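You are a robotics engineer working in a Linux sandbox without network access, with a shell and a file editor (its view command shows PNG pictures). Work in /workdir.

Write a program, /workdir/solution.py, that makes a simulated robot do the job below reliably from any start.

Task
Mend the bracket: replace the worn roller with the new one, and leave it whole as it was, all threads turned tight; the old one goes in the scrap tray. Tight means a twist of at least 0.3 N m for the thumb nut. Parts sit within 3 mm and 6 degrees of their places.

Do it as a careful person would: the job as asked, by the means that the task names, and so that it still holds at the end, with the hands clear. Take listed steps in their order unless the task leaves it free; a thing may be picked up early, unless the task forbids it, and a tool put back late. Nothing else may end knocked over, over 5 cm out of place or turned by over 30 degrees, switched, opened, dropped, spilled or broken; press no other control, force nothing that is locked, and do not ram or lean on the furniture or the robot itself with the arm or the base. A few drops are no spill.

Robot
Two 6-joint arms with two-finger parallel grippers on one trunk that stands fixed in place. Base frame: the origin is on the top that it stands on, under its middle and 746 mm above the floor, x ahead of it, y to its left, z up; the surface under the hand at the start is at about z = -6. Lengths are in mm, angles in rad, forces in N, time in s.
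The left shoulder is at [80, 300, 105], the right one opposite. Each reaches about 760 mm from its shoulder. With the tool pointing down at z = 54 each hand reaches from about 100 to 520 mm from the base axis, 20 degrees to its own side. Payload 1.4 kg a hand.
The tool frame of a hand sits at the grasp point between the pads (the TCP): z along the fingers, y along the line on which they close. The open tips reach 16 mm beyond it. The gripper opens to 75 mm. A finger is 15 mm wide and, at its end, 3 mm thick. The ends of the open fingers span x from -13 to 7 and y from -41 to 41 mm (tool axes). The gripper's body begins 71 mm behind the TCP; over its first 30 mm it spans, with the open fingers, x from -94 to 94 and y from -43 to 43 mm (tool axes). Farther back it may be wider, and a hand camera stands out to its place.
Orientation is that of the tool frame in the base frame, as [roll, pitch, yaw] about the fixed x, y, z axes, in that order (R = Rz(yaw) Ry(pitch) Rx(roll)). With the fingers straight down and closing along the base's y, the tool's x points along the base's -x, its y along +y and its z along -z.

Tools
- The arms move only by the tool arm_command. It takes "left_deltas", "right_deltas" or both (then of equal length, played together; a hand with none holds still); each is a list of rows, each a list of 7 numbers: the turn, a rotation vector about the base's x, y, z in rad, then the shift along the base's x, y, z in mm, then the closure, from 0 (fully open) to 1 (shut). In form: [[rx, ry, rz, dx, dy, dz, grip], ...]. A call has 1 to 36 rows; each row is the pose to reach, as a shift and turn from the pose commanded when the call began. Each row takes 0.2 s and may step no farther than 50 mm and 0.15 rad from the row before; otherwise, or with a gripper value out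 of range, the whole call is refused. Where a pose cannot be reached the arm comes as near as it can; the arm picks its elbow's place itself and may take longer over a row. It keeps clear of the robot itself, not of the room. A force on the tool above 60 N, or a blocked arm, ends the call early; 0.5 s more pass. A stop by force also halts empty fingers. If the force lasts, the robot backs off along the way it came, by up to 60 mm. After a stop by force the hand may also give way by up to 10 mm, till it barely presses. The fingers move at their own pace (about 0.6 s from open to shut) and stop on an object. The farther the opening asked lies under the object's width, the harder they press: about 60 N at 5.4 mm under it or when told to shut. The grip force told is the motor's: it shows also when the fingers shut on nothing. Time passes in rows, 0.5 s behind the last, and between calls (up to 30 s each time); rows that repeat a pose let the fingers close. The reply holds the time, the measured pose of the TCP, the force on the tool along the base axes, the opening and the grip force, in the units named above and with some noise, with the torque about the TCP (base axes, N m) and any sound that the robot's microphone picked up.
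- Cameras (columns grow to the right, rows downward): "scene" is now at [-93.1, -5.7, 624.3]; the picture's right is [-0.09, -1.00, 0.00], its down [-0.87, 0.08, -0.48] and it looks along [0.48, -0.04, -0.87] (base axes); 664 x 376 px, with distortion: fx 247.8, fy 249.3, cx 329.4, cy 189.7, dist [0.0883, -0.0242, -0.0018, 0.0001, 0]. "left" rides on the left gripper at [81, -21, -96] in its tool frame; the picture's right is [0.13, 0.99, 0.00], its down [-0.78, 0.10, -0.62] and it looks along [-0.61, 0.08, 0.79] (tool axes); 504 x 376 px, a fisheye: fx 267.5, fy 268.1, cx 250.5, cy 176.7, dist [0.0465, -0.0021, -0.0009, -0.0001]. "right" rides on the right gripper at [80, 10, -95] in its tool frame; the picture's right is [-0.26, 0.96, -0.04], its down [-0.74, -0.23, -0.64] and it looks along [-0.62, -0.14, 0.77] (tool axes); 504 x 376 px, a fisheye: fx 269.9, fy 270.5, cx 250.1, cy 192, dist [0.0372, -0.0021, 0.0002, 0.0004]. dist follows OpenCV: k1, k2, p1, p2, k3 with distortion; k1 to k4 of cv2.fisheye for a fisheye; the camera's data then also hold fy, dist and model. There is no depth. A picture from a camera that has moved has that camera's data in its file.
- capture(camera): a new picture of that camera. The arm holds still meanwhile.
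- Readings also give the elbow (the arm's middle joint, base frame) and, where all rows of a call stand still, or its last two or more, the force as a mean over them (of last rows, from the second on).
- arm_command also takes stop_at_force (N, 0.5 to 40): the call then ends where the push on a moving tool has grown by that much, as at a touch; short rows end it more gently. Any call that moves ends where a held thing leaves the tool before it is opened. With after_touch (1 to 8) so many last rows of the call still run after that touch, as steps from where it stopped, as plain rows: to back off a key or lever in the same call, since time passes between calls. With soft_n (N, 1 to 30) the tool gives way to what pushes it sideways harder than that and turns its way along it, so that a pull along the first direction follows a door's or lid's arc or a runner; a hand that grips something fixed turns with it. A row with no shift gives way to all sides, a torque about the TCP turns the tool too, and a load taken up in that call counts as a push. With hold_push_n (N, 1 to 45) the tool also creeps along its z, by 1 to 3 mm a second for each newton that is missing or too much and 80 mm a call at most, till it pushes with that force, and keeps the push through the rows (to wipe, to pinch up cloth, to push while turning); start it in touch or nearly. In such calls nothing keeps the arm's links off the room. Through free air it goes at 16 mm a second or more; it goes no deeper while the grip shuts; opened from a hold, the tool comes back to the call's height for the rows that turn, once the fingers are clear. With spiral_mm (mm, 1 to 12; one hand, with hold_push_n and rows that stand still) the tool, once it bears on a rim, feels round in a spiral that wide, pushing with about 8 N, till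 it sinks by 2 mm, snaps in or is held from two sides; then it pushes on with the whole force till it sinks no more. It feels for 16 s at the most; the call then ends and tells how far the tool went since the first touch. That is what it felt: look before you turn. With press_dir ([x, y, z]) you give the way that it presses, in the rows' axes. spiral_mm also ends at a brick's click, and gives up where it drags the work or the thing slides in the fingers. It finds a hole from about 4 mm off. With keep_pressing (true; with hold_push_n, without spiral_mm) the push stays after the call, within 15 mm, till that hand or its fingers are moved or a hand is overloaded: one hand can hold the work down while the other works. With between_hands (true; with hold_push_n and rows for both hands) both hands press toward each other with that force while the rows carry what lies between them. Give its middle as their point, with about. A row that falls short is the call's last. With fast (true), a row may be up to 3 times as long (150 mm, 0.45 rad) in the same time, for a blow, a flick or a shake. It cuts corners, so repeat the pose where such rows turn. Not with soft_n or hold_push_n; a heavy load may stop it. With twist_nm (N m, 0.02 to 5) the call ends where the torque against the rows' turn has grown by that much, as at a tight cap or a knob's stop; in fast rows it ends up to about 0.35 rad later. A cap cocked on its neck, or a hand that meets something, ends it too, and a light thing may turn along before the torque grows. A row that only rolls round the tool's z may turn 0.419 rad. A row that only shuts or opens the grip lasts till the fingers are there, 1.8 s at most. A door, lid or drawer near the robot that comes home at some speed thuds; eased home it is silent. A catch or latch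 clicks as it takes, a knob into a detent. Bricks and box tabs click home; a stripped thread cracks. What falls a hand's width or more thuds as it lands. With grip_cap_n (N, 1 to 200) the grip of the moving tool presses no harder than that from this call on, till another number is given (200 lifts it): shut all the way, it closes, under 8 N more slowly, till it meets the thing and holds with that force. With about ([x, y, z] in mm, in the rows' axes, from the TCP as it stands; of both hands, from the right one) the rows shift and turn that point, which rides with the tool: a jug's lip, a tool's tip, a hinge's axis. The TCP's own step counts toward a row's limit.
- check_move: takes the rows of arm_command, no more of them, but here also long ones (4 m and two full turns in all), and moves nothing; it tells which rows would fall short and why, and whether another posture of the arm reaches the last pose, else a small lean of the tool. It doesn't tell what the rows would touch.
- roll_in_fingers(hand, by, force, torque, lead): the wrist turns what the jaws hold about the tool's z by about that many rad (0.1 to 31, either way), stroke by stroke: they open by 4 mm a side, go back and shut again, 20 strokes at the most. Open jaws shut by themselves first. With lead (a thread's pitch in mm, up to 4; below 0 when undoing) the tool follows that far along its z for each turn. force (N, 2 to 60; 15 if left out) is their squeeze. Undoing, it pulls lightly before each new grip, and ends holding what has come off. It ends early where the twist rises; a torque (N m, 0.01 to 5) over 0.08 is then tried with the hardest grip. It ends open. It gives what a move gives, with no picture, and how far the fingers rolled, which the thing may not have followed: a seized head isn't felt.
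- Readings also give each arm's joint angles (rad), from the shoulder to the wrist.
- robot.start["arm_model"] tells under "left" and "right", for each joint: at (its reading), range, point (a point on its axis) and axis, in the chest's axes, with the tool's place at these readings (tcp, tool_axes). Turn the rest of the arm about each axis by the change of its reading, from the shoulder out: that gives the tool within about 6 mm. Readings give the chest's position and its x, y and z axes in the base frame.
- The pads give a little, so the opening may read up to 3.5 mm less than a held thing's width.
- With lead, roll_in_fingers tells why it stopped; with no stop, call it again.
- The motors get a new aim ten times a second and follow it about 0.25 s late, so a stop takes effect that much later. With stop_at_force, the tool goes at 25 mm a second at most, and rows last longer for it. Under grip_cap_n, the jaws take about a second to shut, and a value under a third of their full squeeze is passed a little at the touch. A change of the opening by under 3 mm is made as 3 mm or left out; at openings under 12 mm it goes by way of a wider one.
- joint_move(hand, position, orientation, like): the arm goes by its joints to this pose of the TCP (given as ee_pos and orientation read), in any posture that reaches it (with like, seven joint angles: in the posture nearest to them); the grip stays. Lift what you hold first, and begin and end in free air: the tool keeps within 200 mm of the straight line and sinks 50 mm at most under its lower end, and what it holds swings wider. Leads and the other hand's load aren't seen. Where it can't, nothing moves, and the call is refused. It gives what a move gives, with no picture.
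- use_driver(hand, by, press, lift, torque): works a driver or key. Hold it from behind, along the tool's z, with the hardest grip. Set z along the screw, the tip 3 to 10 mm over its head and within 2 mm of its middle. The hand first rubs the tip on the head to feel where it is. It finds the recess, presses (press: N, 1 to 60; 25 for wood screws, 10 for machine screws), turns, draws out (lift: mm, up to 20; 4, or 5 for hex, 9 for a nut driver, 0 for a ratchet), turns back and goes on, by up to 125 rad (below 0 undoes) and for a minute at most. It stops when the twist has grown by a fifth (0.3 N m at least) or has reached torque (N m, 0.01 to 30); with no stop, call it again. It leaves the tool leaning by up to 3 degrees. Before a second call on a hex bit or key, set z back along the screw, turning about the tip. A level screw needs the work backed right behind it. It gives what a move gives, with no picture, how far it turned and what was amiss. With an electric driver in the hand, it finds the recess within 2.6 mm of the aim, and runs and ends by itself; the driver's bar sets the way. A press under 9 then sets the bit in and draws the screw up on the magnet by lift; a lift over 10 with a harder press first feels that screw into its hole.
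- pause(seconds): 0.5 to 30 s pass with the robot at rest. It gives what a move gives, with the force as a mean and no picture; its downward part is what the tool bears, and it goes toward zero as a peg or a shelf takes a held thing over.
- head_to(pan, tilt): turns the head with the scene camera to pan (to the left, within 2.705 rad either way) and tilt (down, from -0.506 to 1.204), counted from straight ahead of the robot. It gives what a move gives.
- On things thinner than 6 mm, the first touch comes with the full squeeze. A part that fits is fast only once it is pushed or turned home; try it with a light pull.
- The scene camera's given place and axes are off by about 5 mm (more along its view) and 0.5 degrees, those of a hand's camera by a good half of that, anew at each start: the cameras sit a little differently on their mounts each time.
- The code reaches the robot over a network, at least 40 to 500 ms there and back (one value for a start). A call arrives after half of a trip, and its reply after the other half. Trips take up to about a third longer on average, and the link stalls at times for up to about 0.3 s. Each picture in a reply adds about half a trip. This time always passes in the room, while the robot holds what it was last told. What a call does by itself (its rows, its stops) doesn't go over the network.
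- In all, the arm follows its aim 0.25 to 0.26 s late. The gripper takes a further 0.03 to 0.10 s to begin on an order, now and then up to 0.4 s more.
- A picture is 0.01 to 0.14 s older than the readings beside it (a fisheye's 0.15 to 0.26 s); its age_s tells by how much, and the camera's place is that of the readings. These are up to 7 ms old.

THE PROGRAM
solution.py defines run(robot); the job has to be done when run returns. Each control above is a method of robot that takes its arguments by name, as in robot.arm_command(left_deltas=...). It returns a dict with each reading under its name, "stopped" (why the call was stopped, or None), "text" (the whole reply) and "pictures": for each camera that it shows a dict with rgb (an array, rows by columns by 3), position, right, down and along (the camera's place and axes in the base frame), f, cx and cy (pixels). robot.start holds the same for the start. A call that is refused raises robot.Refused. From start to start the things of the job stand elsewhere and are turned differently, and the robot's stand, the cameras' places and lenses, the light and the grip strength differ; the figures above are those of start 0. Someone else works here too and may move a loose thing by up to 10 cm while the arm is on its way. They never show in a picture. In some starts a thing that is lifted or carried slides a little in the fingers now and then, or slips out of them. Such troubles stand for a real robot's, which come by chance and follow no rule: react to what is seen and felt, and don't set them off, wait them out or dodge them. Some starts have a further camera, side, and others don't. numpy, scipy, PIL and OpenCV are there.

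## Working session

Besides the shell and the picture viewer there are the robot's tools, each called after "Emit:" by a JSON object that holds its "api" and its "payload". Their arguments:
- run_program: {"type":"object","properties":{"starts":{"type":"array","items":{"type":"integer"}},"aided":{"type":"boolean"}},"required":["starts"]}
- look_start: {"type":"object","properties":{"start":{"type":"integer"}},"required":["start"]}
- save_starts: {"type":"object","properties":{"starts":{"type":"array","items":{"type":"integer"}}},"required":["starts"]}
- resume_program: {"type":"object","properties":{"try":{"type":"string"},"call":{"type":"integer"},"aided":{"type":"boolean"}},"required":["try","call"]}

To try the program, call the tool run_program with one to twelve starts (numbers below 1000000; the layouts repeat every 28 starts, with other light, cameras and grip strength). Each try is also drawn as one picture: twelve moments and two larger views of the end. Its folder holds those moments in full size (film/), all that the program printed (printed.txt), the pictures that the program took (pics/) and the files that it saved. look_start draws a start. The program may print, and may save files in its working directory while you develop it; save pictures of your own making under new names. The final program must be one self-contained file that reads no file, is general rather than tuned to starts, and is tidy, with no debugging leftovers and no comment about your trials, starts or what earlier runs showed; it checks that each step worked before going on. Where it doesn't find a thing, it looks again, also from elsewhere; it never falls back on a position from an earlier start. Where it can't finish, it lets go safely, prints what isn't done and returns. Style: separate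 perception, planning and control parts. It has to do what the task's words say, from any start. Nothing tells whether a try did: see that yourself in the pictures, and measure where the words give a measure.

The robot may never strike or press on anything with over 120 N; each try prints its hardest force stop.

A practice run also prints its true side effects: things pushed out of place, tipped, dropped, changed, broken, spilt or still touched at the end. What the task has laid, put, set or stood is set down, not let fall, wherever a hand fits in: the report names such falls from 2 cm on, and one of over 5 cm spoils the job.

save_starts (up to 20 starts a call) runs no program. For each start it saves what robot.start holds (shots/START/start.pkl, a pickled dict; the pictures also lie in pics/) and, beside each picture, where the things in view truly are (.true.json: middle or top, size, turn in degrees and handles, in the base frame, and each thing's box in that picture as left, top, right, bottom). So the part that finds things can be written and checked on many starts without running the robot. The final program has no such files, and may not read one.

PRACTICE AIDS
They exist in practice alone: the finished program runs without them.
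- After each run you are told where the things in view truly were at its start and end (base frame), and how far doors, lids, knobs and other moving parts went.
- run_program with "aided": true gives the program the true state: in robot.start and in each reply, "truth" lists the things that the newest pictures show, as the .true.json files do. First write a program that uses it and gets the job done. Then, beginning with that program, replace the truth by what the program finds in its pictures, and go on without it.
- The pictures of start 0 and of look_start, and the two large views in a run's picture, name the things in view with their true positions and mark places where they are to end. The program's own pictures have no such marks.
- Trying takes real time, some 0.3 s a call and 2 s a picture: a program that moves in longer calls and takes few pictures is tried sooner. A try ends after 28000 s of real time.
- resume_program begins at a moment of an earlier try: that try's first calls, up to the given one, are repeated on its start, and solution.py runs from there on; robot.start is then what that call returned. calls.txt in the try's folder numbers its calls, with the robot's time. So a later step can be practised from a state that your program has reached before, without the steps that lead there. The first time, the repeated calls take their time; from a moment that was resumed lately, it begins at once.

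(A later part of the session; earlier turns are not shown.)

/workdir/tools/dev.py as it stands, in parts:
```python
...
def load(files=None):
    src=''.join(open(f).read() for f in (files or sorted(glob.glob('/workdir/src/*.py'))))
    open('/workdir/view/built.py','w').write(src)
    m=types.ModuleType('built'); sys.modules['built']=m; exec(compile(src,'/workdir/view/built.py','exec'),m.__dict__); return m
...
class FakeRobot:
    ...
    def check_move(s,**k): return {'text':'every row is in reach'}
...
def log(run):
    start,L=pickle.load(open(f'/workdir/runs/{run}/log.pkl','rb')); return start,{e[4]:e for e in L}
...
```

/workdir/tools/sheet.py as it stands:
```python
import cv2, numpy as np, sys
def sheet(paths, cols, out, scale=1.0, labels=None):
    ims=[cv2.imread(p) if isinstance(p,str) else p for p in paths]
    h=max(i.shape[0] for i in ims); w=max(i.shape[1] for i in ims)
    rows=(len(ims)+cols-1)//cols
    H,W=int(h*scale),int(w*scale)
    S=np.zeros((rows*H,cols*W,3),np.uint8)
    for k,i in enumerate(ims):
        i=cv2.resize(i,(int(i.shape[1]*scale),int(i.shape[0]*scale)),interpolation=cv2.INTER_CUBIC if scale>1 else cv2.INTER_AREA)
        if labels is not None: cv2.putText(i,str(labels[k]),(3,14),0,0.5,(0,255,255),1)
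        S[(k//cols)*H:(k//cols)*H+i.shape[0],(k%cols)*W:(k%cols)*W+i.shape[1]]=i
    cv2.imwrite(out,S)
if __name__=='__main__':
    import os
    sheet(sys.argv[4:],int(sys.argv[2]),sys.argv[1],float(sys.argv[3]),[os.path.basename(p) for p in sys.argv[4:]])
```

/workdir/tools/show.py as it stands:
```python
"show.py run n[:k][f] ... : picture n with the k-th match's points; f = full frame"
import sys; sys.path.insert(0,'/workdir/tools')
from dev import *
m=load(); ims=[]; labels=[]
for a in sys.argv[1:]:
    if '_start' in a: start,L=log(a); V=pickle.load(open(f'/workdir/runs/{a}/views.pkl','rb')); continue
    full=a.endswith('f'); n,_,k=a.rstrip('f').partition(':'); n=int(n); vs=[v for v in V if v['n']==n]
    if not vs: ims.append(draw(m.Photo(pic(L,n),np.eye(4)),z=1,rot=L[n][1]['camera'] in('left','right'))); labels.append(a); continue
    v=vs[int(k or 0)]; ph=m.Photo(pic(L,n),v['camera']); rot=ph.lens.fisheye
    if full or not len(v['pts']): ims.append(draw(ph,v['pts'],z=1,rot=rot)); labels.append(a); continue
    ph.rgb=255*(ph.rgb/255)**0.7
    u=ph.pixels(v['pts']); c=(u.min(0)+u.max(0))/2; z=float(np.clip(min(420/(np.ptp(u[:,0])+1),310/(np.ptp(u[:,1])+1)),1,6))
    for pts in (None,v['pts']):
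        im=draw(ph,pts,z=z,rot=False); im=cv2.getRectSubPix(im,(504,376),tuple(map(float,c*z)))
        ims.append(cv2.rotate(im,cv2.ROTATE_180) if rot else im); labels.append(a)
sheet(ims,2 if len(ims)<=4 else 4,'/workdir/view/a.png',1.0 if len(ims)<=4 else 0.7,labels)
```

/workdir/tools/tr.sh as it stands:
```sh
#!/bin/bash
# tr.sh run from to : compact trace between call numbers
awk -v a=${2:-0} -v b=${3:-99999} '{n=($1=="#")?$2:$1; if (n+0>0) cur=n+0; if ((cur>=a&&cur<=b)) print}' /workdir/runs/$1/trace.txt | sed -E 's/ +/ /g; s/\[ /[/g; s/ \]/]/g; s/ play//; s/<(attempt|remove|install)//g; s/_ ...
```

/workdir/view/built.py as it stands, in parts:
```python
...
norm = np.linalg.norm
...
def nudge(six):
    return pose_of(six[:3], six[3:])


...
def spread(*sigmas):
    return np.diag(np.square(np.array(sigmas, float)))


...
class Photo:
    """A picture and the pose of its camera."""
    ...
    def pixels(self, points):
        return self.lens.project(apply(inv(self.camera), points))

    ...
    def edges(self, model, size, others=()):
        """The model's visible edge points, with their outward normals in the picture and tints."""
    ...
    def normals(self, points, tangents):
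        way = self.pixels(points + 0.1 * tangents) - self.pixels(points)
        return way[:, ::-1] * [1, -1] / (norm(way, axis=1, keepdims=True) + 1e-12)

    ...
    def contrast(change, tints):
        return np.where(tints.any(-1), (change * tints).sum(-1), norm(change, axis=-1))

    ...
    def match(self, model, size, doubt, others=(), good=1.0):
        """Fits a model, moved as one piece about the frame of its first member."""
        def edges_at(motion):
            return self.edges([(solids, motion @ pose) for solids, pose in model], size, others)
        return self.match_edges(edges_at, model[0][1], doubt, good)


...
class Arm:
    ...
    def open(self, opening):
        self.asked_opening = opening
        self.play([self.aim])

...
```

```bash
cd /workdir && grep -n "==\|While" runs/018_start107/trace.txt | cut -c1-70 | sed -n '4,6p;17,23p';  W=170 tools/tr.sh 018_start107 362 400 | head -60
```

```text
323:== step 2 take off the bush call 321 t 573.0 size 0.9673 bracket [
349:== step 3 take off the bush call 343 t 601.1 size 0.9674 bracket [
367:While trying to take off the bush: the bush slipped out of the fin
847:== step 14 fit the bush call 781 t 1207.1 size 0.9685 bracket [ 41
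890:== step 15 fit the bush call 815 t 1263.3 size 0.9682 bracket [ 41
946:While trying to fit the bush: the bush can't be found
1016:While trying to fit the bush: the bush can't be found
1064:== step 16 fit the thumb nut call 934 t 1468.0 size 0.9683 bracke
1272:== step 17 fit the thumb nut call 1135 t 1834.7 size 0.9690 brack
1454:== step 18 take the hands clear call 1317 t 2176.9 size 0.9694 br
 362 [move<travel<hover] l tips [-142.3 -204.3 133.8] F [-0.5 0.1 -1.4] Tz -0.02 o 35.0
 363 [travel<hover<look_at_post] l tips [94.1 -3.6 134.3] F [-0.3 0.6 -0.8] Tz -0.01 o 74.9
 364 match [bracket] n=388 q=0.90 [0.5 0.3 -0.3 -0. -0. -0.1]
 364 match [height_over_seat<look_at_post] n=37 q=0.00 [0. 0. 0. 0. 0. 0.]
 365 spot bush False 
 366 [travel<look_around<search] l tips [52.2 -293.6 186.2] F [0.9 -0.3 0.5] Tz -0.03 o 74.9
 367 match [fit<spot] n=42 q=0.57 [0.8 0.7 -0.5 0. 0. 0.]
 367 match [fit<spot] n=42 q=0.00 [0. 0. 0. 0. 0. 0.]
 367 match [fit<spot] n=42 q=0.00 [0. 0. 0. 0. 0. 0.]
 367 spot bush False 
 368 [travel<look_around<search] l tips [-84.3 -227.7 186.3] F [-0.3 0. 0.9] Tz -0.01 o 74.9
 369 match [fit<spot] n=42 q=0.61 [-0.1 0.1 -0.6 -0. 0. 0.]
 369 spot bush False 
 370 [travel<look_around<search] l tips [-229.5 -280.5 186.2] F [-0.5 -0.1 0.4] Tz 0.03 o 74.9
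 371 match [fit<spot] n=42 q=0.60 [1. -0.6 -0.7 0. 0. -0.]
 371 spot bush False 
 372 match [fit<spot] n=42 q=1.00 [-0.1 2.3 -0.2 -0. 0. 0.]
 372 match [fit<spot] n=28 q=1.00 [-0.3 0.4 -0.1 0. -0. 0.]
 372 spot bush True [286.4 272.3 -0.2]
 374 [travel<pick_up<fetch] l tips [-148. -192.5 78.6] F [0.7 -0.9 0.2] Tz -0.02 o 74.9
 375 match [fit<spot] n=42 q=0.62 [-11.9 -2.3 -0.7 0. 0. 0.]
 375 match [fit<spot] n=42 q=0.72 [-1.2 -0.1 -2.5 -0. -0. 0.]
 375 match [fit<spot] n=26 q=0.00 [0. 0. 0. 0. 0. 0.]
 375 match [fit<spot] n=28 q=0.00 [0. 0. 0. 0. 0. 0.]
 375 spot bush True [275.7 270.1 -2.5]
 377 [move<travel<pick_up] l tips [-148.4 -193.2 134.3] F [-0.1 0.3 -1.1] Tz -0.01 o 74.9
 378 [travel<pick_up<fetch] l tips [-143.9 -203.2 74.5] F [0.2 -0.6 0.3] Tz 0.01 o 74.9
 379 match [fit<spot] n=42 q=0.79 [-0.6 -0.1 -0.8 -0. -0. 0.]
 379 spot bush True [276.4 270.2 -3.3]
 380 [move<pick_up<fetch] l tips [-142.7 -204.4 14.9] F [-0.5 0.4 0.3] Tz -0.01 o 74.9
 381 match [fit<spot] n=42 q=0.74 [-0.9 0.4 -0.5 -0. -0. 0.]
 381 spot bush True [277.3 269.9 -3.8]
 382 [move<pick_up<fetch] l tips [-142.4 -203.3 12.8] F [-2.1 -0.6 -1.3] Tz 0.05 o 57.0
 383 [move<pick_up<fetch] l tips [-142.7 -201.8 1.2] F [-1.2 0.7 -0.2] Tz -0.02 o 39.1
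 384 [settle<pick_up<fetch] l tips [-142.9 -201.7 0.4] F [-1. 0.6 3.2] Tz -0.05 o 36.1
 385 [shut<grip<pick_up] l tips [-142.9 -201.7 0.4] F [1.4 1.5 0.2] Tz -0.01 o 18.2
 386 [move<pick_up<fetch] l tips [-144.4 -202.1 19.2] F [0.4 0. -0.8] Tz 0.02 o 18.2 part [-144.5 -201.8 14.8]
 388 [travel<lay_aside] l tips [-144.5 -203. 137.1] F [0.3 0. 0.] Tz -0.03 o 18.2 part [-144.6 -202.8 132.8]
 390 [move<set_down<lay_aside] l tips [-142.1 -202.6 23.6] F [1. -0.5 1.4] Tz -0.03 o 18.2 part [-142.2 -202.4 19.3]
 391 match [gauge<set_down] n=19 q=0.89 [1.7 0.2 -1.1 0. -0.9 0.]
 391 gauge True l tips [-142.2 -203.3 22.7] F [1. -0.5 1.4] Tz -0.03 o 18.2 part [-142.4 -202.5 18.2]
 392 [move<set_down<lay_aside] l tips [-143. -203.1 12.5] F [1. -0.4 1.] Tz 0.02 o 18.2 part [-143.2 -202.4 8.]
 393 [move<set_down<lay_aside] l tips [-143. -202.9 1.7] F [0.7 0.2 1.2] Tz 0.02 o 18.2 part [-143.2 -202.1 -2.8]
 394 [move<set_down<lay_aside] l tips [-142.8 -203.4 0.4] F [-0.2 -0.1 2.3] Tz 0.06 o 18.2 part [-143. -202.7 -4.1]
 395 [move<set_down<lay_aside] l tips [-142.3 -203. 0.5] F [-0.2 0.2 -0.4] Tz 0.0 o 18.2 part [-142.5 -202.3 -4.]
 396 [open<let_go<release] l tips [-140.7 -202.6 0.8] F [-0.2 -0.2 -0.3] Tz 0.0 o 35.3
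 397 [move<set_down<lay_aside] l tips [-141.8 -203.9 45.] F [-0.6 -0.4 -0.8] Tz 0.01 o 35.3
 398 match [fit<spot] n=42 q=0.87 [-0. 0.4 -0.4 0. 0. 0.]
 398 spot bush True [276.1 270.1 -4.5]
== step 4 take off the idler arm call 398 t 679.7 size 0.9673 bracket [410.53 70.94 -110.74]
 399 [move<travel<hover] l tips [-141.3 -202.9 131.8] F [-0.8 0. -0.4] Tz 0.02 o 35.3
 400 [travel<hover<reach_down_to] l tips [-70.5 -0.2 119.] F [-2.3 1. 0.7] Tz 0.0 o 39.1
```

```bash
cd /workdir && cat src/a_geometry.py src/b_shapes.py src/f_overhead.py; python tools/show.py 018_start107 369 381 369f
```

```text
"""Replaces the worn roller of a dryer roller bracket.

Lengths are in mm and angles in rad. The world frame lies close to the robot's base frame, with the
table top at z = 0. Poses are 4 x 4 matrices.
"""
import contextlib
import copy
import functools
import itertools

import cv2
import numpy as np
from scipy import ndimage
from scipy.spatial.distance import cdist
from scipy.spatial.transform import Rotation

# ======================================================================================
# Geometry
# ======================================================================================

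UP = np.array([0.0, 0.0, 1.0])
norm = np.linalg.norm
inv = np.linalg.inv


class Trouble(Exception):
    """A step has not worked."""


def score_of(option):
    return option[0]


def wrap(angle):
    return (angle + np.pi) % (2 * np.pi) - np.pi


def bearing(vector):
    return np.arctan2(vector[1], vector[0])


def along(angle):
    return np.array([np.cos(angle), np.sin(angle), 0.0])


def rotation(vector):
    return cv2.Rodrigues(np.asarray(vector, float))[0]


def pose_of(shift=(0, 0, 0), turn=(0, 0, 0)):
    pose = np.eye(4)
    pose[:3, :3], pose[:3, 3] = rotation(turn), shift
    return pose


def flat_pose(x, y, yaw=0.0, z=0.0):
    return pose_of((x, y, z), (0, 0, yaw))


def nudge(six):
    return pose_of(six[:3], six[3:])


def six_of(pose):
    return np.r_[pose[:3, 3], Rotation.from_matrix(pose[:3, :3]).as_rotvec()]


def apply(pose, points):
    return np.asarray(points, float) @ pose[:3, :3].T + pose[:3, 3]


def raised(pose, height):
    return pose_of(UP * height) @ pose


def turned(pose, turn, pivot):
    return pose_of(pivot, turn) @ pose_of(-pivot) @ pose


def turn_between(start, end):
    return Rotation.from_matrix(end[:3, :3] @ start[:3, :3].T).as_rotvec()


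def yaw_of(pose):
    return bearing(pose[:3, 0])


def tilt_of(pose):
    return np.arccos(np.clip(pose[2, 2], -1, 1))


def jacobian(function, x, step=1e-5):
    here = function(x)
    return np.stack([(function(x + step * e) - here) / step for e in np.eye(len(x))], -1)


def spread(*sigmas):
    return np.diag(np.square(np.array(sigmas, float)))


# ======================================================================================
# Perception: the shapes of the things, at their nominal size
# ======================================================================================

# The way in which the colour changes from just outside an outline to just inside it.
RED, GREEN, BLUE = (1, -0.6, -0.4), (-0.7, 1, -0.3), (-0.8, -0.2, 1)
YELLOW, LIGHT, DARK = (0.55, 0.45, -1), (0.45, 0.55, 0.7), (-0.58, -0.58, -0.58)
EITHER = (0, 0, 0)


class Solid:
    """An upright profile of (radius, height) pairs, swept round a point or a core rectangle.

    With a single pair it is a flat mark. Without a tint it only hides what lies behind it.
    """

    def __init__(self, profile, tint, at=(0, 0), core=(0, 0), gap=3.0):
        self.profile, self.tint = np.array(profile, float), tint
        self.at, self.core = np.array(at, float), np.array(core, float)
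        self.is_mark = len(profile) == 1
        self.radius = self.profile[:, 0].max()
        steps = max(3, round(self.radius * np.pi / 2 / gap)) if self.radius > 0 else 0
        angles = (np.arange(4 * steps) + 0.5) * np.pi / 2 / max(steps, 1)
        normals = [(np.cos(a), np.sin(a)) for a in angles]
        corners = [np.sign(n) for n in normals]
        for axis, order in ((0, 1), (1, -1)):
            count = round(self.core[axis] / gap * 1.2)
            for side in (1, -1):
                corners += [((2 * k + 1) / count - 1, side)[::order] for k in range(count)]
                normals += [(0, side)[::order]] * count
        self.corners = np.array(corners)
        self.normals = np.c_[normals, np.zeros(len(normals))]

    def outline(self, eye):
        """Edge points with their tangents and outward ways, and which of them the eye sees."""
        out = self.normals
        foot = np.c_[self.corners * self.core + self.at, np.zeros(len(out))]
        rise = np.diff(self.profile, axis=0)
        faces = np.vstack([[0, -1], rise[:, ::-1] * [1, -1] / norm(rise, axis=1)[:, None], [0, 1]])
        pieces = []
        for (radius, height), below, above in zip(self.profile, faces, faces[1:]):
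            points = foot + radius * out + height * UP
            sight = np.c_[((eye - points) * out).sum(1), eye[2] - points[:, 2]]
            seen = sight[:, 1] > 0 if self.is_mark else (sight @ below) * (sight @ above) < 0
            slant = (1, 0) if self.is_mark else below + above
            pieces.append((points, np.cross(UP, out), slant[0] * out + slant[1] * UP, seen))
        if not self.core.any():
            toward = eye[:2] - self.at
            for (radius, height), (wider, higher) in zip(self.profile, rise):
                cosine = (radius + wider * (eye[2] - height) / higher) / max(norm(toward), 1e-6)
                share = np.array([[0.2], [0.5], [0.8]])
                for side in (1, -1):
                    way = along(bearing(toward) + side * np.arccos(np.clip(cosine, -1, 1)))
                    slope = way * wider + UP * higher
                    points = np.r_[self.at, height] + way * radius + share * slope
                    pieces.append((points, np.tile(slope / higher, (3, 1)), np.tile(way, (3, 1)),
                                   np.full(3, abs(cosine) < 0.9 and higher > 4)))
        return [np.concatenate(column) for column in zip(*pieces)]

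    def hides(self, eye, points, margin):
        """Which of the points lie behind this solid."""
        sight = eye - points
        climb = np.where(np.abs(sight[:, 2]) < 1e-6, 1e-6, sight[:, 2])
        ends = np.sort(np.clip((self.profile[[0, -1], 1:] - points[:, 2]) / climb, 0.003, 1), axis=0)
        shares = ends[0] + np.linspace(0, 1, 9)[:, None] * (ends[1] - ends[0])
        off = points[:, :2] + shares[..., None] * sight[:, :2] - self.at
        distance = norm(np.maximum(np.abs(off) - self.core, 0), axis=2).min(0)
        return (distance < self.radius + margin) & (ends[1] > ends[0])

    def distance(self, points):
        aside = norm(np.maximum(np.abs(points[..., :2] - self.at) - self.core, 0), axis=-1) - self.radius
        above = np.maximum(points[..., 2] - self.profile[-1, 1], self.profile[0, 1] - points[..., 2])
        return np.hypot(np.maximum(aside, 0), np.maximum(above, 0))

    def untinted(self):
        twin = copy.copy(self)
        twin.tint = None if self.tint is None else EITHER
        return twin


def gap_to(model, size, points):
    """How far each point is from the nearest solid of a model, a list of (solids, world pose) pairs."""
    gap = np.full(points.shape[:-1], 1000.0)
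    for solids, pose in model:
        local = apply(inv(pose), points) / size
        for solid in solids:
            if not solid.is_mark:
                gap = np.minimum(gap, solid.distance(local) * size)
    return gap


def drum(radius, low, high, bevel=0.0):
    if not bevel:
        return [(radius, low), (radius, high)]
    return [(radius - bevel, low), (radius, low + bevel), (radius, high - bevel), (radius - bevel, high)]


def hole(radius, height, tint, at=(0, 0)):
    return Solid([(radius, height)], -np.array(tint), at, gap=1.8)


# ======================================================================================
# Perception: the table seen from above
# ======================================================================================

CELL = 3.0
GRID = np.stack(np.meshgrid(np.arange(-120, 780, CELL), np.arange(-750, 750, CELL), [0.0], indexing="ij"), -1)[:, :, 0]


def at_cells(chart, points):
    cells = ((points - GRID[0, 0])[..., :2] / CELL).round().astype(int).clip(0, np.array(chart.shape[:2]) - 1)
    return chart[cells[..., 0], cells[..., 1]]


class Blob:
    """A patch of one colour: how strong it is, its middle, its long side's bearing and its extent."""

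    def __init__(self, strength, points):
        middle, extent, degrees = cv2.minAreaRect(points[:, :2].astype(np.float32))
        self.strength, self.middle = strength, np.r_[middle, 0.0]
        self.yaw = np.radians(degrees + 90 * (extent[1] > extent[0]))
        self.width, self.length = np.sort(extent) + CELL


class Overhead:
    """The logarithmic colours of a photo, laid out on a level plane."""

    def __init__(self, photo, level):
        points = GRID + UP * level
        sight = points - photo.camera[:3, 3]
        self.seen = photo.shows(points) & (-sight[..., 2] > 0.36 * norm(sight, axis=-1))
        self.seen &= sight @ photo.camera[:3, 2] > 0.56 * norm(sight, axis=-1)
        rgb = cv2.remap(photo.rgb, photo.pixels(points).astype(np.float32), None, cv2.INTER_LINEAR)
        self.colours = np.log(rgb + 12)

    def smooth(self, chart, width):
        seen = self.seen.astype(np.float32)
        return cv2.GaussianBlur(chart * seen, (0, 0), width / CELL) / (cv2.GaussianBlur(seen, (0, 0), width / CELL) + 1e-6)

    def plain(self, sample, steepest):
        """The cells that form one even surface with most of the sample cells, shadows of a soft slope aside."""
        sample = sample & self.seen
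        if sample.sum() < 100:
            return np.zeros_like(self.seen)
        change = self.colours - np.median(self.colours[sample], axis=0)
        change = np.array([self.smooth(change[..., k], 2.5) for k in range(3)])
        light = change.mean(0)
        slope = norm(np.gradient(change, CELL, axis=(1, 2)), axis=0).max(0)
        even = self.seen & (norm(change - light, axis=0) < 0.16) & (np.abs(light) < 0.8) & (slope < steepest)
        labels = ndimage.label(ndimage.binary_opening(even, iterations=2))[0]
        return (labels > 0) & (np.bincount(labels[sample], minlength=labels.max() + 1) > 0.06 * sample.sum())[labels]

    def blobs(self, colour, width, count=5):
        """The patches, of about this width, that stand out most by a colour."""
        signal = self.colours @ np.float32(colour)
        merit = (self.smooth(signal, width / 4) - self.smooth(signal, 1.2 * width)) * self.seen
        signal, found = self.smooth(signal, 2), []
        while len(found) < count and merit.max() > 0.08:
            peak = np.unravel_index(merit.argmax(), merit.shape)
            distance = norm(GRID - GRID[peak], axis=-1)
            floor = np.median(signal[self.seen & (distance < width / 3)]) - 0.55 * merit[peak]
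            labels = ndimage.label(self.seen & ((signal > floor) | (distance < width / 3)) & (distance < 260))[0]
            patch = labels == labels[peak]
            found.append(Blob(merit[peak], GRID[patch]))
            merit[(patch & (distance < 4 * width)) | (distance < width)] = 0
        return found


def bracket_guesses(photo):
    """Poses of the bracket that pairs of nut-like patches suggest."""
    nuts = [blob for blob in Overhead(photo, 106).blobs(NUT.colour, NUT.width, 8) if blob.length < 70]
    return [flat_pose(*(a.middle + b.middle)[:2] / 2, bearing(b.middle - a.middle))
            for a in nuts for b in nuts if abs(norm(b.middle - a.middle) - 1.92 * POST_X) < 25]


def find_tray(photo):
    """The pose of the scrap tray, if the photo shows all of it."""
    for blob in Overhead(photo, TRAY_HEIGHT / 2).blobs(RED, 80, 3):
        if 95 < blob.width < 160 and 115 < blob.length < 185 and blob.strength > 0.3:
            return flat_pose(*blob.middle[:2], blob.yaw)
    return None
```

View /workdir/view/a.png

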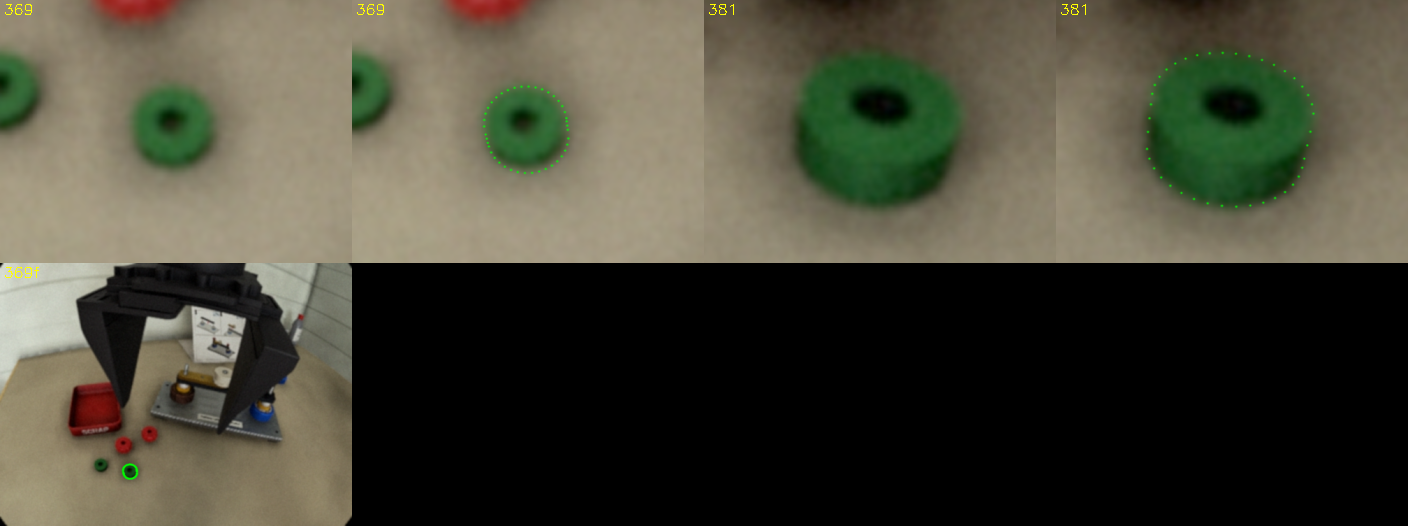

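```bash
cd /workdir && cat tools/dev.py tools/show.py tools/ed.py; cat src/e_calib.py
```

```text
import sys,glob,types,pickle,numpy as np,cv2
sys.path.insert(0,'/workdir/tools')
from sheet import sheet
np.set_printoptions(precision=2,suppress=True,linewidth=200)
def load(files=None):
    src=''.join(open(f).read() for f in (files or sorted(glob.glob('/workdir/src/*.py'))))
    open('/workdir/view/built.py','w').write(src)
    m=types.ModuleType('built'); sys.modules['built']=m; exec(compile(src,'/workdir/view/built.py','exec'),m.__dict__); return m
def draw(photo,pts=None,z=2,rot=True,col=(0,255,0),im=None):
    if im is None: im=cv2.resize(photo.rgb.clip(0,255).astype(np.uint8)[:,:,::-1],None,fx=z,fy=z,interpolation=cv2.INTER_CUBIC)
    if pts is not None and len(pts):
        for u in photo.pixels(pts): cv2.circle(im,tuple(np.round(((u+0.5)*z-0.5)*8).astype(int)),7,col,-1,cv2.LINE_AA,3)
    return cv2.rotate(im,cv2.ROTATE_180) if rot else im
class FakeRobot:
    class Refused(Exception): pass
    def check_move(s,**k): return {'text':'every row is in reach'}
def state(m,run,k):
    R=FakeRobot()
    class U(pickle.Unpickler):
        def persistent_load(s,key): return R if key=='robot' else m.__dict__[key]
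    n,start,d=U(open(f'/workdir/runs/{run}/state{k}.pkl','rb')).load()
    R.start=start
    j=m.Job.__new__(m.Job); j.__dict__.update(d); return j
def log(run):
    start,L=pickle.load(open(f'/workdir/runs/{run}/log.pkl','rb')); return start,{e[4]:e for e in L}
def pic(L,n):
    p=dict(list(L[n][2]['pictures'].values())[0]); p['rgb']=cv2.imdecode(p['rgb'],1); return p
def at_pic(m,j,L,n):
    "sets the arm to where it was at capture n and gives the photo"
    side=L[n][1]['camera']; arm=[a for a in j.arms if a.side==side][0]
    for k in range(n,min(L)-1,-1):
        if 'left_opening' in L[k][2]:
            for a in j.arms: a._read(L[k][2])
            break
    p=pic(L,n); arm.angles=arm.chain.inverse(m.stated_pose(p)@m.inv(arm.stated_mount),arm.angles)
    return j.scene.photo(arm,p)
"show.py run n[:k][f] ... : picture n with the k-th match's points; f = full frame"
import sys; sys.path.insert(0,'/workdir/tools')
from dev import *
m=load(); ims=[]; labels=[]
for a in sys.argv[1:]:
    if '_start' in a: start,L=log(a); V=pickle.load(open(f'/workdir/runs/{a}/views.pkl','rb')); continue
    full=a.endswith('f'); n,_,k=a.rstrip('f').partition(':'); n=int(n); vs=[v for v in V if v['n']==n]
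    if not vs: ims.append(draw(m.Photo(pic(L,n),np.eye(4)),z=1,rot=L[n][1]['camera'] in('left','right'))); labels.append(a); continue
    v=vs[int(k or 0)]; ph=m.Photo(pic(L,n),v['camera']); rot=ph.lens.fisheye
    if full or not len(v['pts']): ims.append(draw(ph,v['pts'],z=1,rot=rot)); labels.append(a); continue
    ph.rgb=255*(ph.rgb/255)**0.7
    u=ph.pixels(v['pts']); c=(u.min(0)+u.max(0))/2; z=float(np.clip(min(420/(np.ptp(u[:,0])+1),310/(np.ptp(u[:,1])+1)),1,6))
    for pts in (None,v['pts']):
        im=draw(ph,pts,z=z,rot=False); im=cv2.getRectSubPix(im,(504,376),tuple(map(float,c*z)))
        ims.append(cv2.rotate(im,cv2.ROTATE_180) if rot else im); labels.append(a)
sheet(ims,2 if len(ims)<=4 else 4,'/workdir/view/a.png',1.0 if len(ims)<=4 else 0.7,labels)
import glob
def rep(old,new):
    hits=[(p,open(p).read()) for p in sorted(glob.glob('/workdir/src/*.py'))]
    hits=[(p,s) for p,s in hits if old in s]
    assert len(hits)==1 and hits[0][1].count(old)==1,(len(hits),old)
    open(hits[0][0],'w').write(hits[0][1].replace(old,new))
def between(a,b,new):
    "replaces from a up to (not including) b"
    hits=[(p,open(p).read()) for p in sorted(glob.glob('/workdir/src/*.py'))]
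    hits=[(p,s) for p,s in hits if a in s]
    assert len(hits)==1 and hits[0][1].count(a)==1,(len(hits),a)
    p,s=hits[0]; i=s.index(a); k=s.index(b,i+1) if b else len(s)
    open(p,'w').write(s[:i]+new+s[k:])
# ======================================================================================
# Perception: where the hands truly are
# ======================================================================================

JOINTS = [0, 1, 3, 4, 5, 6]  # the readings list a fixed joint among the six that move
TABLE_UNDER_BASE = 4.0


class Chain:
    """The kinematics of one arm as its motors tell them."""

    def __init__(self, start, side):
        model, chest = start["arm_model"][side], np.array(start["chest position"])
        self.rest = np.array(model["at"])[JOINTS]
        self.limits = np.array(model["range"])[JOINTS]
        self.pivots = np.array(model["point"])[JOINTS] + chest
        axes = np.array(model["axis"])[JOINTS]
        self.axes = axes / norm(axes, axis=1, keepdims=True)
        self.rest_tool = pose_of(np.array(model["tcp"]) + chest)
        self.rest_tool[:3, :3] = Rotation.from_matrix(np.array(model["tool_axes"]).T).as_matrix()
        self.foot = self.pivots[0] * [1, 1, 0]

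    def forward(self, angles):
        """The tool's pose, and the joints' pivots and axes."""
        motion, pivots, axes = np.eye(4), [], []
        for pivot, axis, turn in zip(self.pivots, self.axes, angles - self.rest):
            pivots.append(motion[:3, :3] @ pivot + motion[:3, 3])
            axes.append(motion[:3, :3] @ axis)
            step = pose_of(turn=axis * turn)
            step[:3, 3] = pivot - step[:3, :3] @ pivot
            motion = motion @ step
        return motion @ self.rest_tool, np.array(pivots), np.array(axes)

    def inverse(self, pose, angles=None):
        """Joint angles for a pose, regardless of their limits; None if it is too far."""
        if angles is None:
            swing = bearing(pose[:3, 3] - self.foot)
            heading = bearing(np.cross(pose[:3, 1], UP))
            angles = self.rest.copy()
            angles[[0, 5]] = np.array([swing, wrap(heading - swing)]) * np.sign(self.axes[[0, 5], 2])
        for _ in range(40):
            tool, pivots, axes = self.forward(angles)
            turn = cv2.Rodrigues(pose[:3, :3] @ tool[:3, :3].T)[0][:, 0]
            miss = np.r_[pose[:3, 3] - tool[:3, 3], 200 * turn]
            if norm(miss) < 0.01:
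                return angles
            slopes = np.hstack([np.cross(axes, tool[:3, 3] - pivots), 200 * axes])
            step = np.linalg.solve(slopes @ slopes.T + 10 * np.eye(6), slopes @ miss)
            angles = angles + step * min(1, 0.4 / np.abs(step).max())
        return None

    def slack(self, angles):
        """How far the nearest joint is from its limit."""
        return np.minimum(angles - self.limits[:, 0], self.limits[:, 1] - angles).min()

    def loads(self, angles):
        """The torque of the arm's own weight on each joint, roughly, in N m."""
        tool, pivots, axes = self.forward(angles)
        centres = np.array([pivots[0], (pivots[1] + pivots[2]) / 2, (pivots[2] + pivots[3]) / 2,
                            pivots[3], pivots[4], pivots[5] + 40 * tool[:3, 2]])
        weights = np.triu(np.tile([0, 12.0, 9.0, 5.0, 4.0, 8.0], (6, 1))) / 1000
        levers = weights @ centres - weights.sum(1)[:, None] * pivots
        return levers[:, 0] * axes[:, 1] - levers[:, 1] * axes[:, 0]


class Calibration:
    """A Kalman filter over each arm's errors, the size of the things and the bracket's place.

    An arm errs by its joints' zeros, their sag under load, the seat of its base, the seat of its
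    camera, and the play in its joints, which is new after each move.
    """

    ARM_DOUBT = dict(zero=[0.01, 0.015, 0.015, 0.04, 0.04, 0.04], sag=[1e-5, 0.001, 0.002, 0.003, 0.003, 1e-5],
                     base=[7, 7, 6, 0.015, 0.015, 0.015], mount=[0.15] * 3 + [0.001] * 3,
                     play=[0.002, 0.0008, 0.001, 0.001, 0.0012, 0.002])
    USUAL_SAG = [0, 0.0006, 0.0015, 0.011, 0.005, 0]

    def __init__(self, start):
        self.chains = {side: Chain(start, side) for side in ("left", "right")}
        self.mounts = {}
        doubts = {(side, name): sigmas for side in self.chains for name, sigmas in self.ARM_DOUBT.items()}
        doubts.update(size=[0.04], bracket=[8, 8, 0.04])
        ends = np.cumsum([len(sigmas) for sigmas in doubts.values()])
        self.slots = {key: np.arange(end - len(doubts[key]), end) for key, end in zip(doubts, ends)}
        self.state = np.zeros(ends[-1])
        self.doubt = spread(*np.concatenate(list(doubts.values())))
        self.state[self.slots["size"]] = 0.96
        for side in self.chains:
            self.state[self.slots[side, "sag"]] = self.USUAL_SAG
            self.state[self.slots[side, "base"][2]] = TABLE_UNDER_BASE

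    @property
    def size(self):
        return self.state[self.slots["size"][0]]

    @property
    def bracket(self):
        return flat_pose(*self.state[self.slots["bracket"]])

    def reset(self, key, values, sigmas):
        slot = self.slots[key]
        self.state[slot] = values
        self.doubt[slot] = self.doubt[:, slot] = 0
        self.doubt[slot, slot] = np.square(sigmas)

    def place_bracket(self, pose):
        self.reset("bracket", [*pose[:2, 3], yaw_of(pose)], [8, 8, 0.04])

    def loosen(self, key, sigmas):
        self.doubt[self.slots[key], self.slots[key]] += np.square(sigmas)

    def arm_moved(self, side):
        self.reset((side, "play"), 0, self.ARM_DOUBT["play"])

    def _errors(self, side, angles, state):
        zero, sag, play = (state[self.slots[side, name]] for name in ("zero", "sag", "play"))
        return zero + play + sag * self.chains[side].loads(angles)

    def tool(self, side, angles, state=None):
        """The tool's true pose at these joint readings."""
        state = self.state if state is None else state
        bent = angles + self._errors(side, angles, state)
        return nudge(state[self.slots[side, "base"]]) @ self.chains[side].forward(bent)[0]

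    def camera(self, side, angles, state=None):
        state = self.state if state is None else state
        return self.tool(side, angles, state) @ nudge(state[self.slots[side, "mount"]]) @ self.mounts[side]

    def angles_for(self, side, tool, near=None):
        """The joint readings at which the tool truly has this pose; None if it is too far."""
        bent = self.chains[side].inverse(inv(nudge(self.state[self.slots[side, "base"]])) @ tool, near)
        if bent is None:
            return None
        angles = bent - self._errors(side, bent, self.state)
        return bent - self._errors(side, angles, self.state)

    def sensitivity(self, side, angles, frame=None):
        """How a frame (by default the bracket's) seems to move in the hand's camera with the state."""
        def seen(state):
            pose = flat_pose(*state[self.slots["bracket"]]) if frame is None else frame
            pose = inv(self.camera(side, angles, state)) @ pose
            pose[:3, 3] *= self.size / state[self.slots["size"][0]]
            return pose
        back = inv(seen(self.state))
        change = jacobian(lambda state: back @ seen(state), self.state)
        return change[[0, 1, 2, 2, 0, 1], [3, 3, 3, 1, 2, 0]]

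    def learn(self, sensitivity, match):
        """Takes in a match of the bracket."""
        shared = self.doubt @ sensitivity.T
        gain = shared @ inv(np.eye(6) + match.information @ sensitivity @ shared)
        self.state = self.state + gain @ match.pull
        self.doubt = self.doubt - gain @ match.information @ shared.T
        self.doubt = (self.doubt + self.doubt.T) / 2
```

```bash
cd /workdir && cat > solution.py <<'E'
def run(robot):
    def c(**k): print(robot.check_move(**k)['text'][:330])
    z=[0,0,0,0,0,0,0]
    L=[0,0,0,-100,-280,0,0]; R=[0,0,0,-100,280,0,0]
    c(left_deltas=[L,L],right_deltas=[z,R])
    c(left_deltas=[z,L],right_deltas=[R,R])
    c(left_deltas=[L],right_deltas=[R])
    c(left_deltas=[L])
E
```

```text
(no output)
```

Emit:
{"api": "run_program", "payload": {"starts": [0], "aided": true}}

```text
start 0: the program ran to its end; ended at 1 s after 4 calls; force stops 0; side effects: none; picture: runs/019_start0/film.png
truly, at the start (base frame, mm): bracket plate middle [299.0, -125.0, 46.0], turned -73.0 degrees; new roller middle [335.0, -348.0, 5.0], turned 165.0 degrees; roller middle [325.0, -212.0, 28.0], turned -73.0 degrees; axle brace middle [299.0, -125.0, 68.0], turned -73.0 degrees; idler arm middle [285.0, -78.0, 85.0], turned -73.0 degrees; damping bush middle [273.0, -39.0, 81.0], turned -73.0 degrees; damping bush middle [325.0, -212.0, 81.0], turned -73.0 degrees; retaining ring middle [273.0, -39.0, 44.0], turned -73.0 degrees; retaining ring middle [325.0, -212.0, 44.0], turned -73.0 degrees; thumb nut middle [273.0, -39.0, 95.0], turned 109.0 degrees; thumb nut middle [325.0, -212.0, 95.0], turned -145.0 degrees; worn roller middle [273.0, -39.0, 28.0], turned -73.0 degrees; scrap top [465.0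, 181.0, -2.0], turned -81.0 degrees; scrap tray middle [465.0, 181.0, 7.0], turned -81.0 degrees; leaflet middle [590.0, -337.0, 127.0], turned -95.0 degrees
truly, at the end (base frame, mm): bracket plate middle [299.0, -125.0, 46.0], turned -73.0 degrees; new roller middle [335.0, -348.0, 5.0], turned 165.0 degrees; roller middle [325.0, -212.0, 28.0], turned -73.0 degrees; axle brace middle [299.0, -125.0, 68.0], turned -73.0 degrees; idler arm middle [285.0, -78.0, 85.0], turned -73.0 degrees; damping bush middle [273.0, -39.0, 81.0], turned -73.0 degrees; damping bush middle [325.0, -212.0, 81.0], turned -73.0 degrees; retaining ring middle [273.0, -39.0, 44.0], turned -73.0 degrees; retaining ring middle [325.0, -212.0, 44.0], turned -73.0 degrees; thumb nut middle [273.0, -39.0, 95.0], turned 109.0 degrees; thumb nut middle [325.0, -212.0, 95.0], turned -145.0 degrees; worn roller middle [273.0, -39.0, 28.0], turned -73.0 degrees; scrap top [465.0, 181.0, -2.0], turned -81.0 degrees; scrap tray middle [465.0, 181.0, 7.0], turned -81.0 degrees; leaflet middle [590.0, -337.0, 127.0], turned -95.0 degrees
right hand would fall short: row 2 (row 2: the arm would meet the other arm; short by 96.0 mm and 0.0 rad; another posture of the arm reaches the last pose)
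left hand would fall short: row 2 (row 2: the arm would meet the other arm; short by 99.0 mm and 0.0 rad; another posture of the arm reaches the last pose)
left hand would fall short: row 1 (row 1: the arm would meet the other arm; short by 68.0 mm and 0.0 rad; another posture of the arm reaches the last pose)
right hand would fall short: row 1 (row 1: the arm would meet the other arm; short by 60.0 mm and 0.0 rad; another posture of the arm reaches the last pose)
every row is in reach
```

```bash
cd /workdir && cat > tools/spotset.py <<'E'
"collects the spot/gauge/post fits of runs into view/spots.pkl"
import sys,re; sys.path.insert(0,'/workdir/tools')
from dev import *
K={'thumb nut':'NUT','bush':'BUSH','idler arm':'IDLER','axle brace':'BRACE','spacer':'SPACER','retaining ring':'RING','worn roller':'WORN_ROLLER','new roller':'ROLLER'}
out=[]
for run in sys.argv[1:]:
    start,L=log(run); V=pickle.load(open(f'/workdir/runs/{run}/views.pkl','rb')); T=open(f'/workdir/runs/{run}/trace.txt').read()
    for n,name,xyz in re.findall(r' (\d+) spot ([a-z ]+) True \[([^\]]*)\]',T):
        n=int(n); p=np.array(xyz.split(),float); vs=[v for v in V if v['tag'].startswith('_m<fit') or v['tag'].startswith('fit')]
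        hit=[v for v in vs if np.linalg.norm(v['pose'][:3,3]-p)<0.2 and v['n']<=n]
        if not hit or not hit[-1]['n']: continue
        v=hit[-1]; P=dict(list(L[v['n']][2]['pictures'].values())[0])
        out.append(dict(run=run,n=v['n'],kind=K[name],pic=P,view=v,false=[w for w in vs if w['n']==v['n'] and np.linalg.norm(w['pose'][:3,3]-p)>40]))
pickle.dump(out,open('/workdir/view/spots.pkl','wb')); print(len(out))
E
python tools/spotset.py $(ls runs | grep "01[68]_")
cat > tools/t_spot.py <<'E'
import sys; sys.path.insert(0,'/workdir/tools')
from dev import *
m=load(); S=pickle.load(open('/workdir/view/spots.pkl','rb'))
if len(sys.argv)>1: exec(open(sys.argv[1]).read(),m.__dict__)
res={}
for s in S:
    v=s['view']; P=dict(s['pic']); P['rgb']=cv2.imdecode(P['rgb'],1); ph=m.Photo(P,v['camera']); ph.blocked=np.unpackbits(v['blocked']).reshape(ph.blocked.shape); k=getattr(m,s['kind'])
    def f(w):
        r=ph.match([(k.solids,w['pose'])],w['size'],m.spread(3,3,.5,.002,.002,1e-4 if k.is_round else .03),(),good=0); return r.quality*(r.count>0.9*k.width),np.linalg.norm(r.offset[:3])
    res.setdefault(s['kind'],[]).append((*f(v),max([f(w)[0] for w in s['false']]+[0]),s['run'][4:]+':'+str(s['n'])))
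for k,r in res.items():
    q=np.array([x[:3] for x in r]); print(k,len(r),'q',np.percentile(q[:,0],[0,5,25,50]),'shift',np.percentile(q[:,1],[50,95]),'false',np.sort(q[:,2])[-3:],[x[3] for x in sorted(r)[:2]])
E
cat > /tmp/log.py <<'E'
def snap(self, pixels, normals, tints, reach):
        steps = np.arange(-reach - 1.5, reach + 1.6, 0.5)
        profile = 0
        for side in (-1, 0, 1):
            line = (pixels + side * normals[:, ::-1] * [1, -1])[:, None] + normals[:, None] * steps[:, None]
            profile = profile + cv2.remap(self.rgb, line.astype(np.float32), None, cv2.INTER_CUBIC,
                                          borderMode=cv2.BORDER_REPLICATE) / 3
        profile=20*np.sqrt(profile.clip(0)+6)
        response = self.contrast((profile[:, :-4] - profile[:, 4:]) / 2, tints[:, None])
        before, peak, after, steps = response[:, :-2], response[:, 1:-1], response[:, 2:], steps[3:-3]
        merit = np.sqrt(np.abs(peak)) * np.exp(-(steps / reach) ** 2)
        merit *= (peak >= before) & (peak > after) & (peak > 3.5)
        best = np.arange(len(pixels)), merit.argmax(1)
        found = merit[best] > 0
        between = 0.25 * (before - after)[best] / np.minimum((before - 2 * peak + after)[best], -1e-6)
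        shift = (steps[best[1]] + between) * found
        return pixels + normals * shift[:, None], np.minimum(peak[best] / 12, 1) * found
Photo.snap=snap
E
python tools/t_spot.py & python tools/t_spot.py /tmp/log.py > /tmp/o2; wait; cat /tmp/o2
```

```text
431
ROLLER 62 q [0.61 0.75 0.99 1.  ] shift [0.14 0.9 ] false [0.29 0.3  0.68] ['start46:13', 'start102:21']
NUT 65 q [0.87 0.89 0.92 0.95] shift [0.16 0.47] false [0. 0. 0.] ['start30:697', 'start55:760']
BUSH 98 q [0.65 0.68 0.75 0.83] shift [0.3  0.73] false [0.3  0.33 1.  ] ['start107:860', 'start76:804']
IDLER 42 q [0.7  0.86 0.93 0.95] shift [0.01 0.13] false [0.   0.3  0.38] ['start78:660', 'start107:756']
BRACE 48 q [0.63 0.69 0.76 0.82] shift [0.15 0.97] false [0.59 0.67 0.71] ['start51:429', 'start76:683']
SPACER 37 q [0.81 0.85 0.91 0.95] shift [0.12 0.27] false [0. 0. 0.] ['start55:578', 'start69:362']
RING 42 q [0.89 0.91 0.95 0.99] shift [0.36 0.73] false [0. 0. 0.] ['start30:397', 'start30:486']
WORN_ROLLER 37 q [0.87 0.94 0.97 0.98] shift [0.14 0.65] false [0. 0. 0.] ['start69:431', 'start78:463']
ROLLER 62 q [0.53 0.6  0.82 0.99] shift [0.5  1.53] false [0.3  0.31 0.65] ['start102:21', 'start46:13']
NUT 65 q [0.69 0.74 0.79 0.85] shift [0.51 0.94] false [0. 0. 0.] ['start107:321', 'start107:176']
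BUSH 98 q [0.5  0.64 0.9  0.95] shift [1.01 1.69] false [0.36 0.36 0.67] ['start107:375', 'start107:860']
IDLER 42 q [0.74 0.75 0.8  0.83] shift [0.42 0.77] false [0.   0.34 0.42] ['start107:421', 'start37:380']
BRACE 48 q [0.67 0.7  0.78 0.87] shift [0.57 1.06] false [0.66 0.7  0.7 ] ['start51:429', 'start76:683']
SPACER 37 q [0.87 0.88 0.92 0.97] shift [0.4  0.74] false [0. 0. 0.] ['start69:362', 'start55:578']
RING 42 q [0.78 0.8  0.86 0.93] shift [0.63 1.48] false [0. 0. 0.] ['start50:529', 'start37:472']
WORN_ROLLER 37 q [0.94 0.94 0.98 0.98] shift [0.55 1.14] false [0. 0. 0.] ['start78:463', 'start102:443']
```

```bash
cd /workdir && cat > /tmp/v.py <<'E'
import sys; sys.path.insert(0,'/workdir/tools')
from dev import *
m=load(); S=pickle.load(open('/workdir/view/spots.pkl','rb')); T=[];F=[]
for s in S:
    if s['kind'] not in('BRACE','BUSH'): continue
    v=s['view']; P=dict(s['pic']); P['rgb']=cv2.imdecode(P['rgb'],1); ph=m.Photo(P,v['camera']); ph.blocked=np.unpackbits(v['blocked']).reshape(ph.blocked.shape); k=getattr(m,s['kind'])
    for w in [v]+s['false']:
        r=ph.match([(k.solids,w['pose'])],w['size'],m.spread(3,3,.5,.002,.002,1e-4 if k.is_round else .03),(),good=0)
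        if r.count>.9*k.width: (T if w is v else F).append((r.quality,s['run'][9:]+':'+str(s['n']),ph,k,w['pose']@m.nudge(r.offset),w['size']))
def im(q,l,ph,k,pose,size):
    pts,nor,t=ph.edges([(k.solids,pose)],size); u=ph.pixels(pts); f,tr=ph.snap(u,nor,t,2); miss=((f-u)*nor).sum(1)
    c=(u.min(0)+u.max(0))/2; z=float(np.clip(min(420/(np.ptp(u[:,0])+1),310/(np.ptp(u[:,1])+1)),1,8))
    I=cv2.resize((255*(ph.rgb/255)**.7).astype(np.uint8)[:,:,::-1],None,fx=z,fy=z,interpolation=cv2.INTER_CUBIC)
    for p,a,b in zip(u,tr,miss): cv2.circle(I,tuple(((p+.5)*z).astype(int)),2,(0,0,255) if a==0 else (255,0,255) if abs(b)>1 else (0,255,0) if a>.7 else (0,255,255),-1)
    return cv2.getRectSubPix(I,(504,376),tuple(map(float,c*z)))
T.sort(key=lambda x:x[0]); F.sort(key=lambda x:-x[0])
sel=[t for t in T if t[3] is m.BRACE][:5]+[t for t in T if t[3] is m.BUSH][:3]+F[:4]
sheet([im(*x) for x in sel],4,'/workdir/view/a.png',0.7,[f'{x[1]} {x[0]:.2f}' for x in sel])
E
python /tmp/v.py
```

```text
(no output)
```

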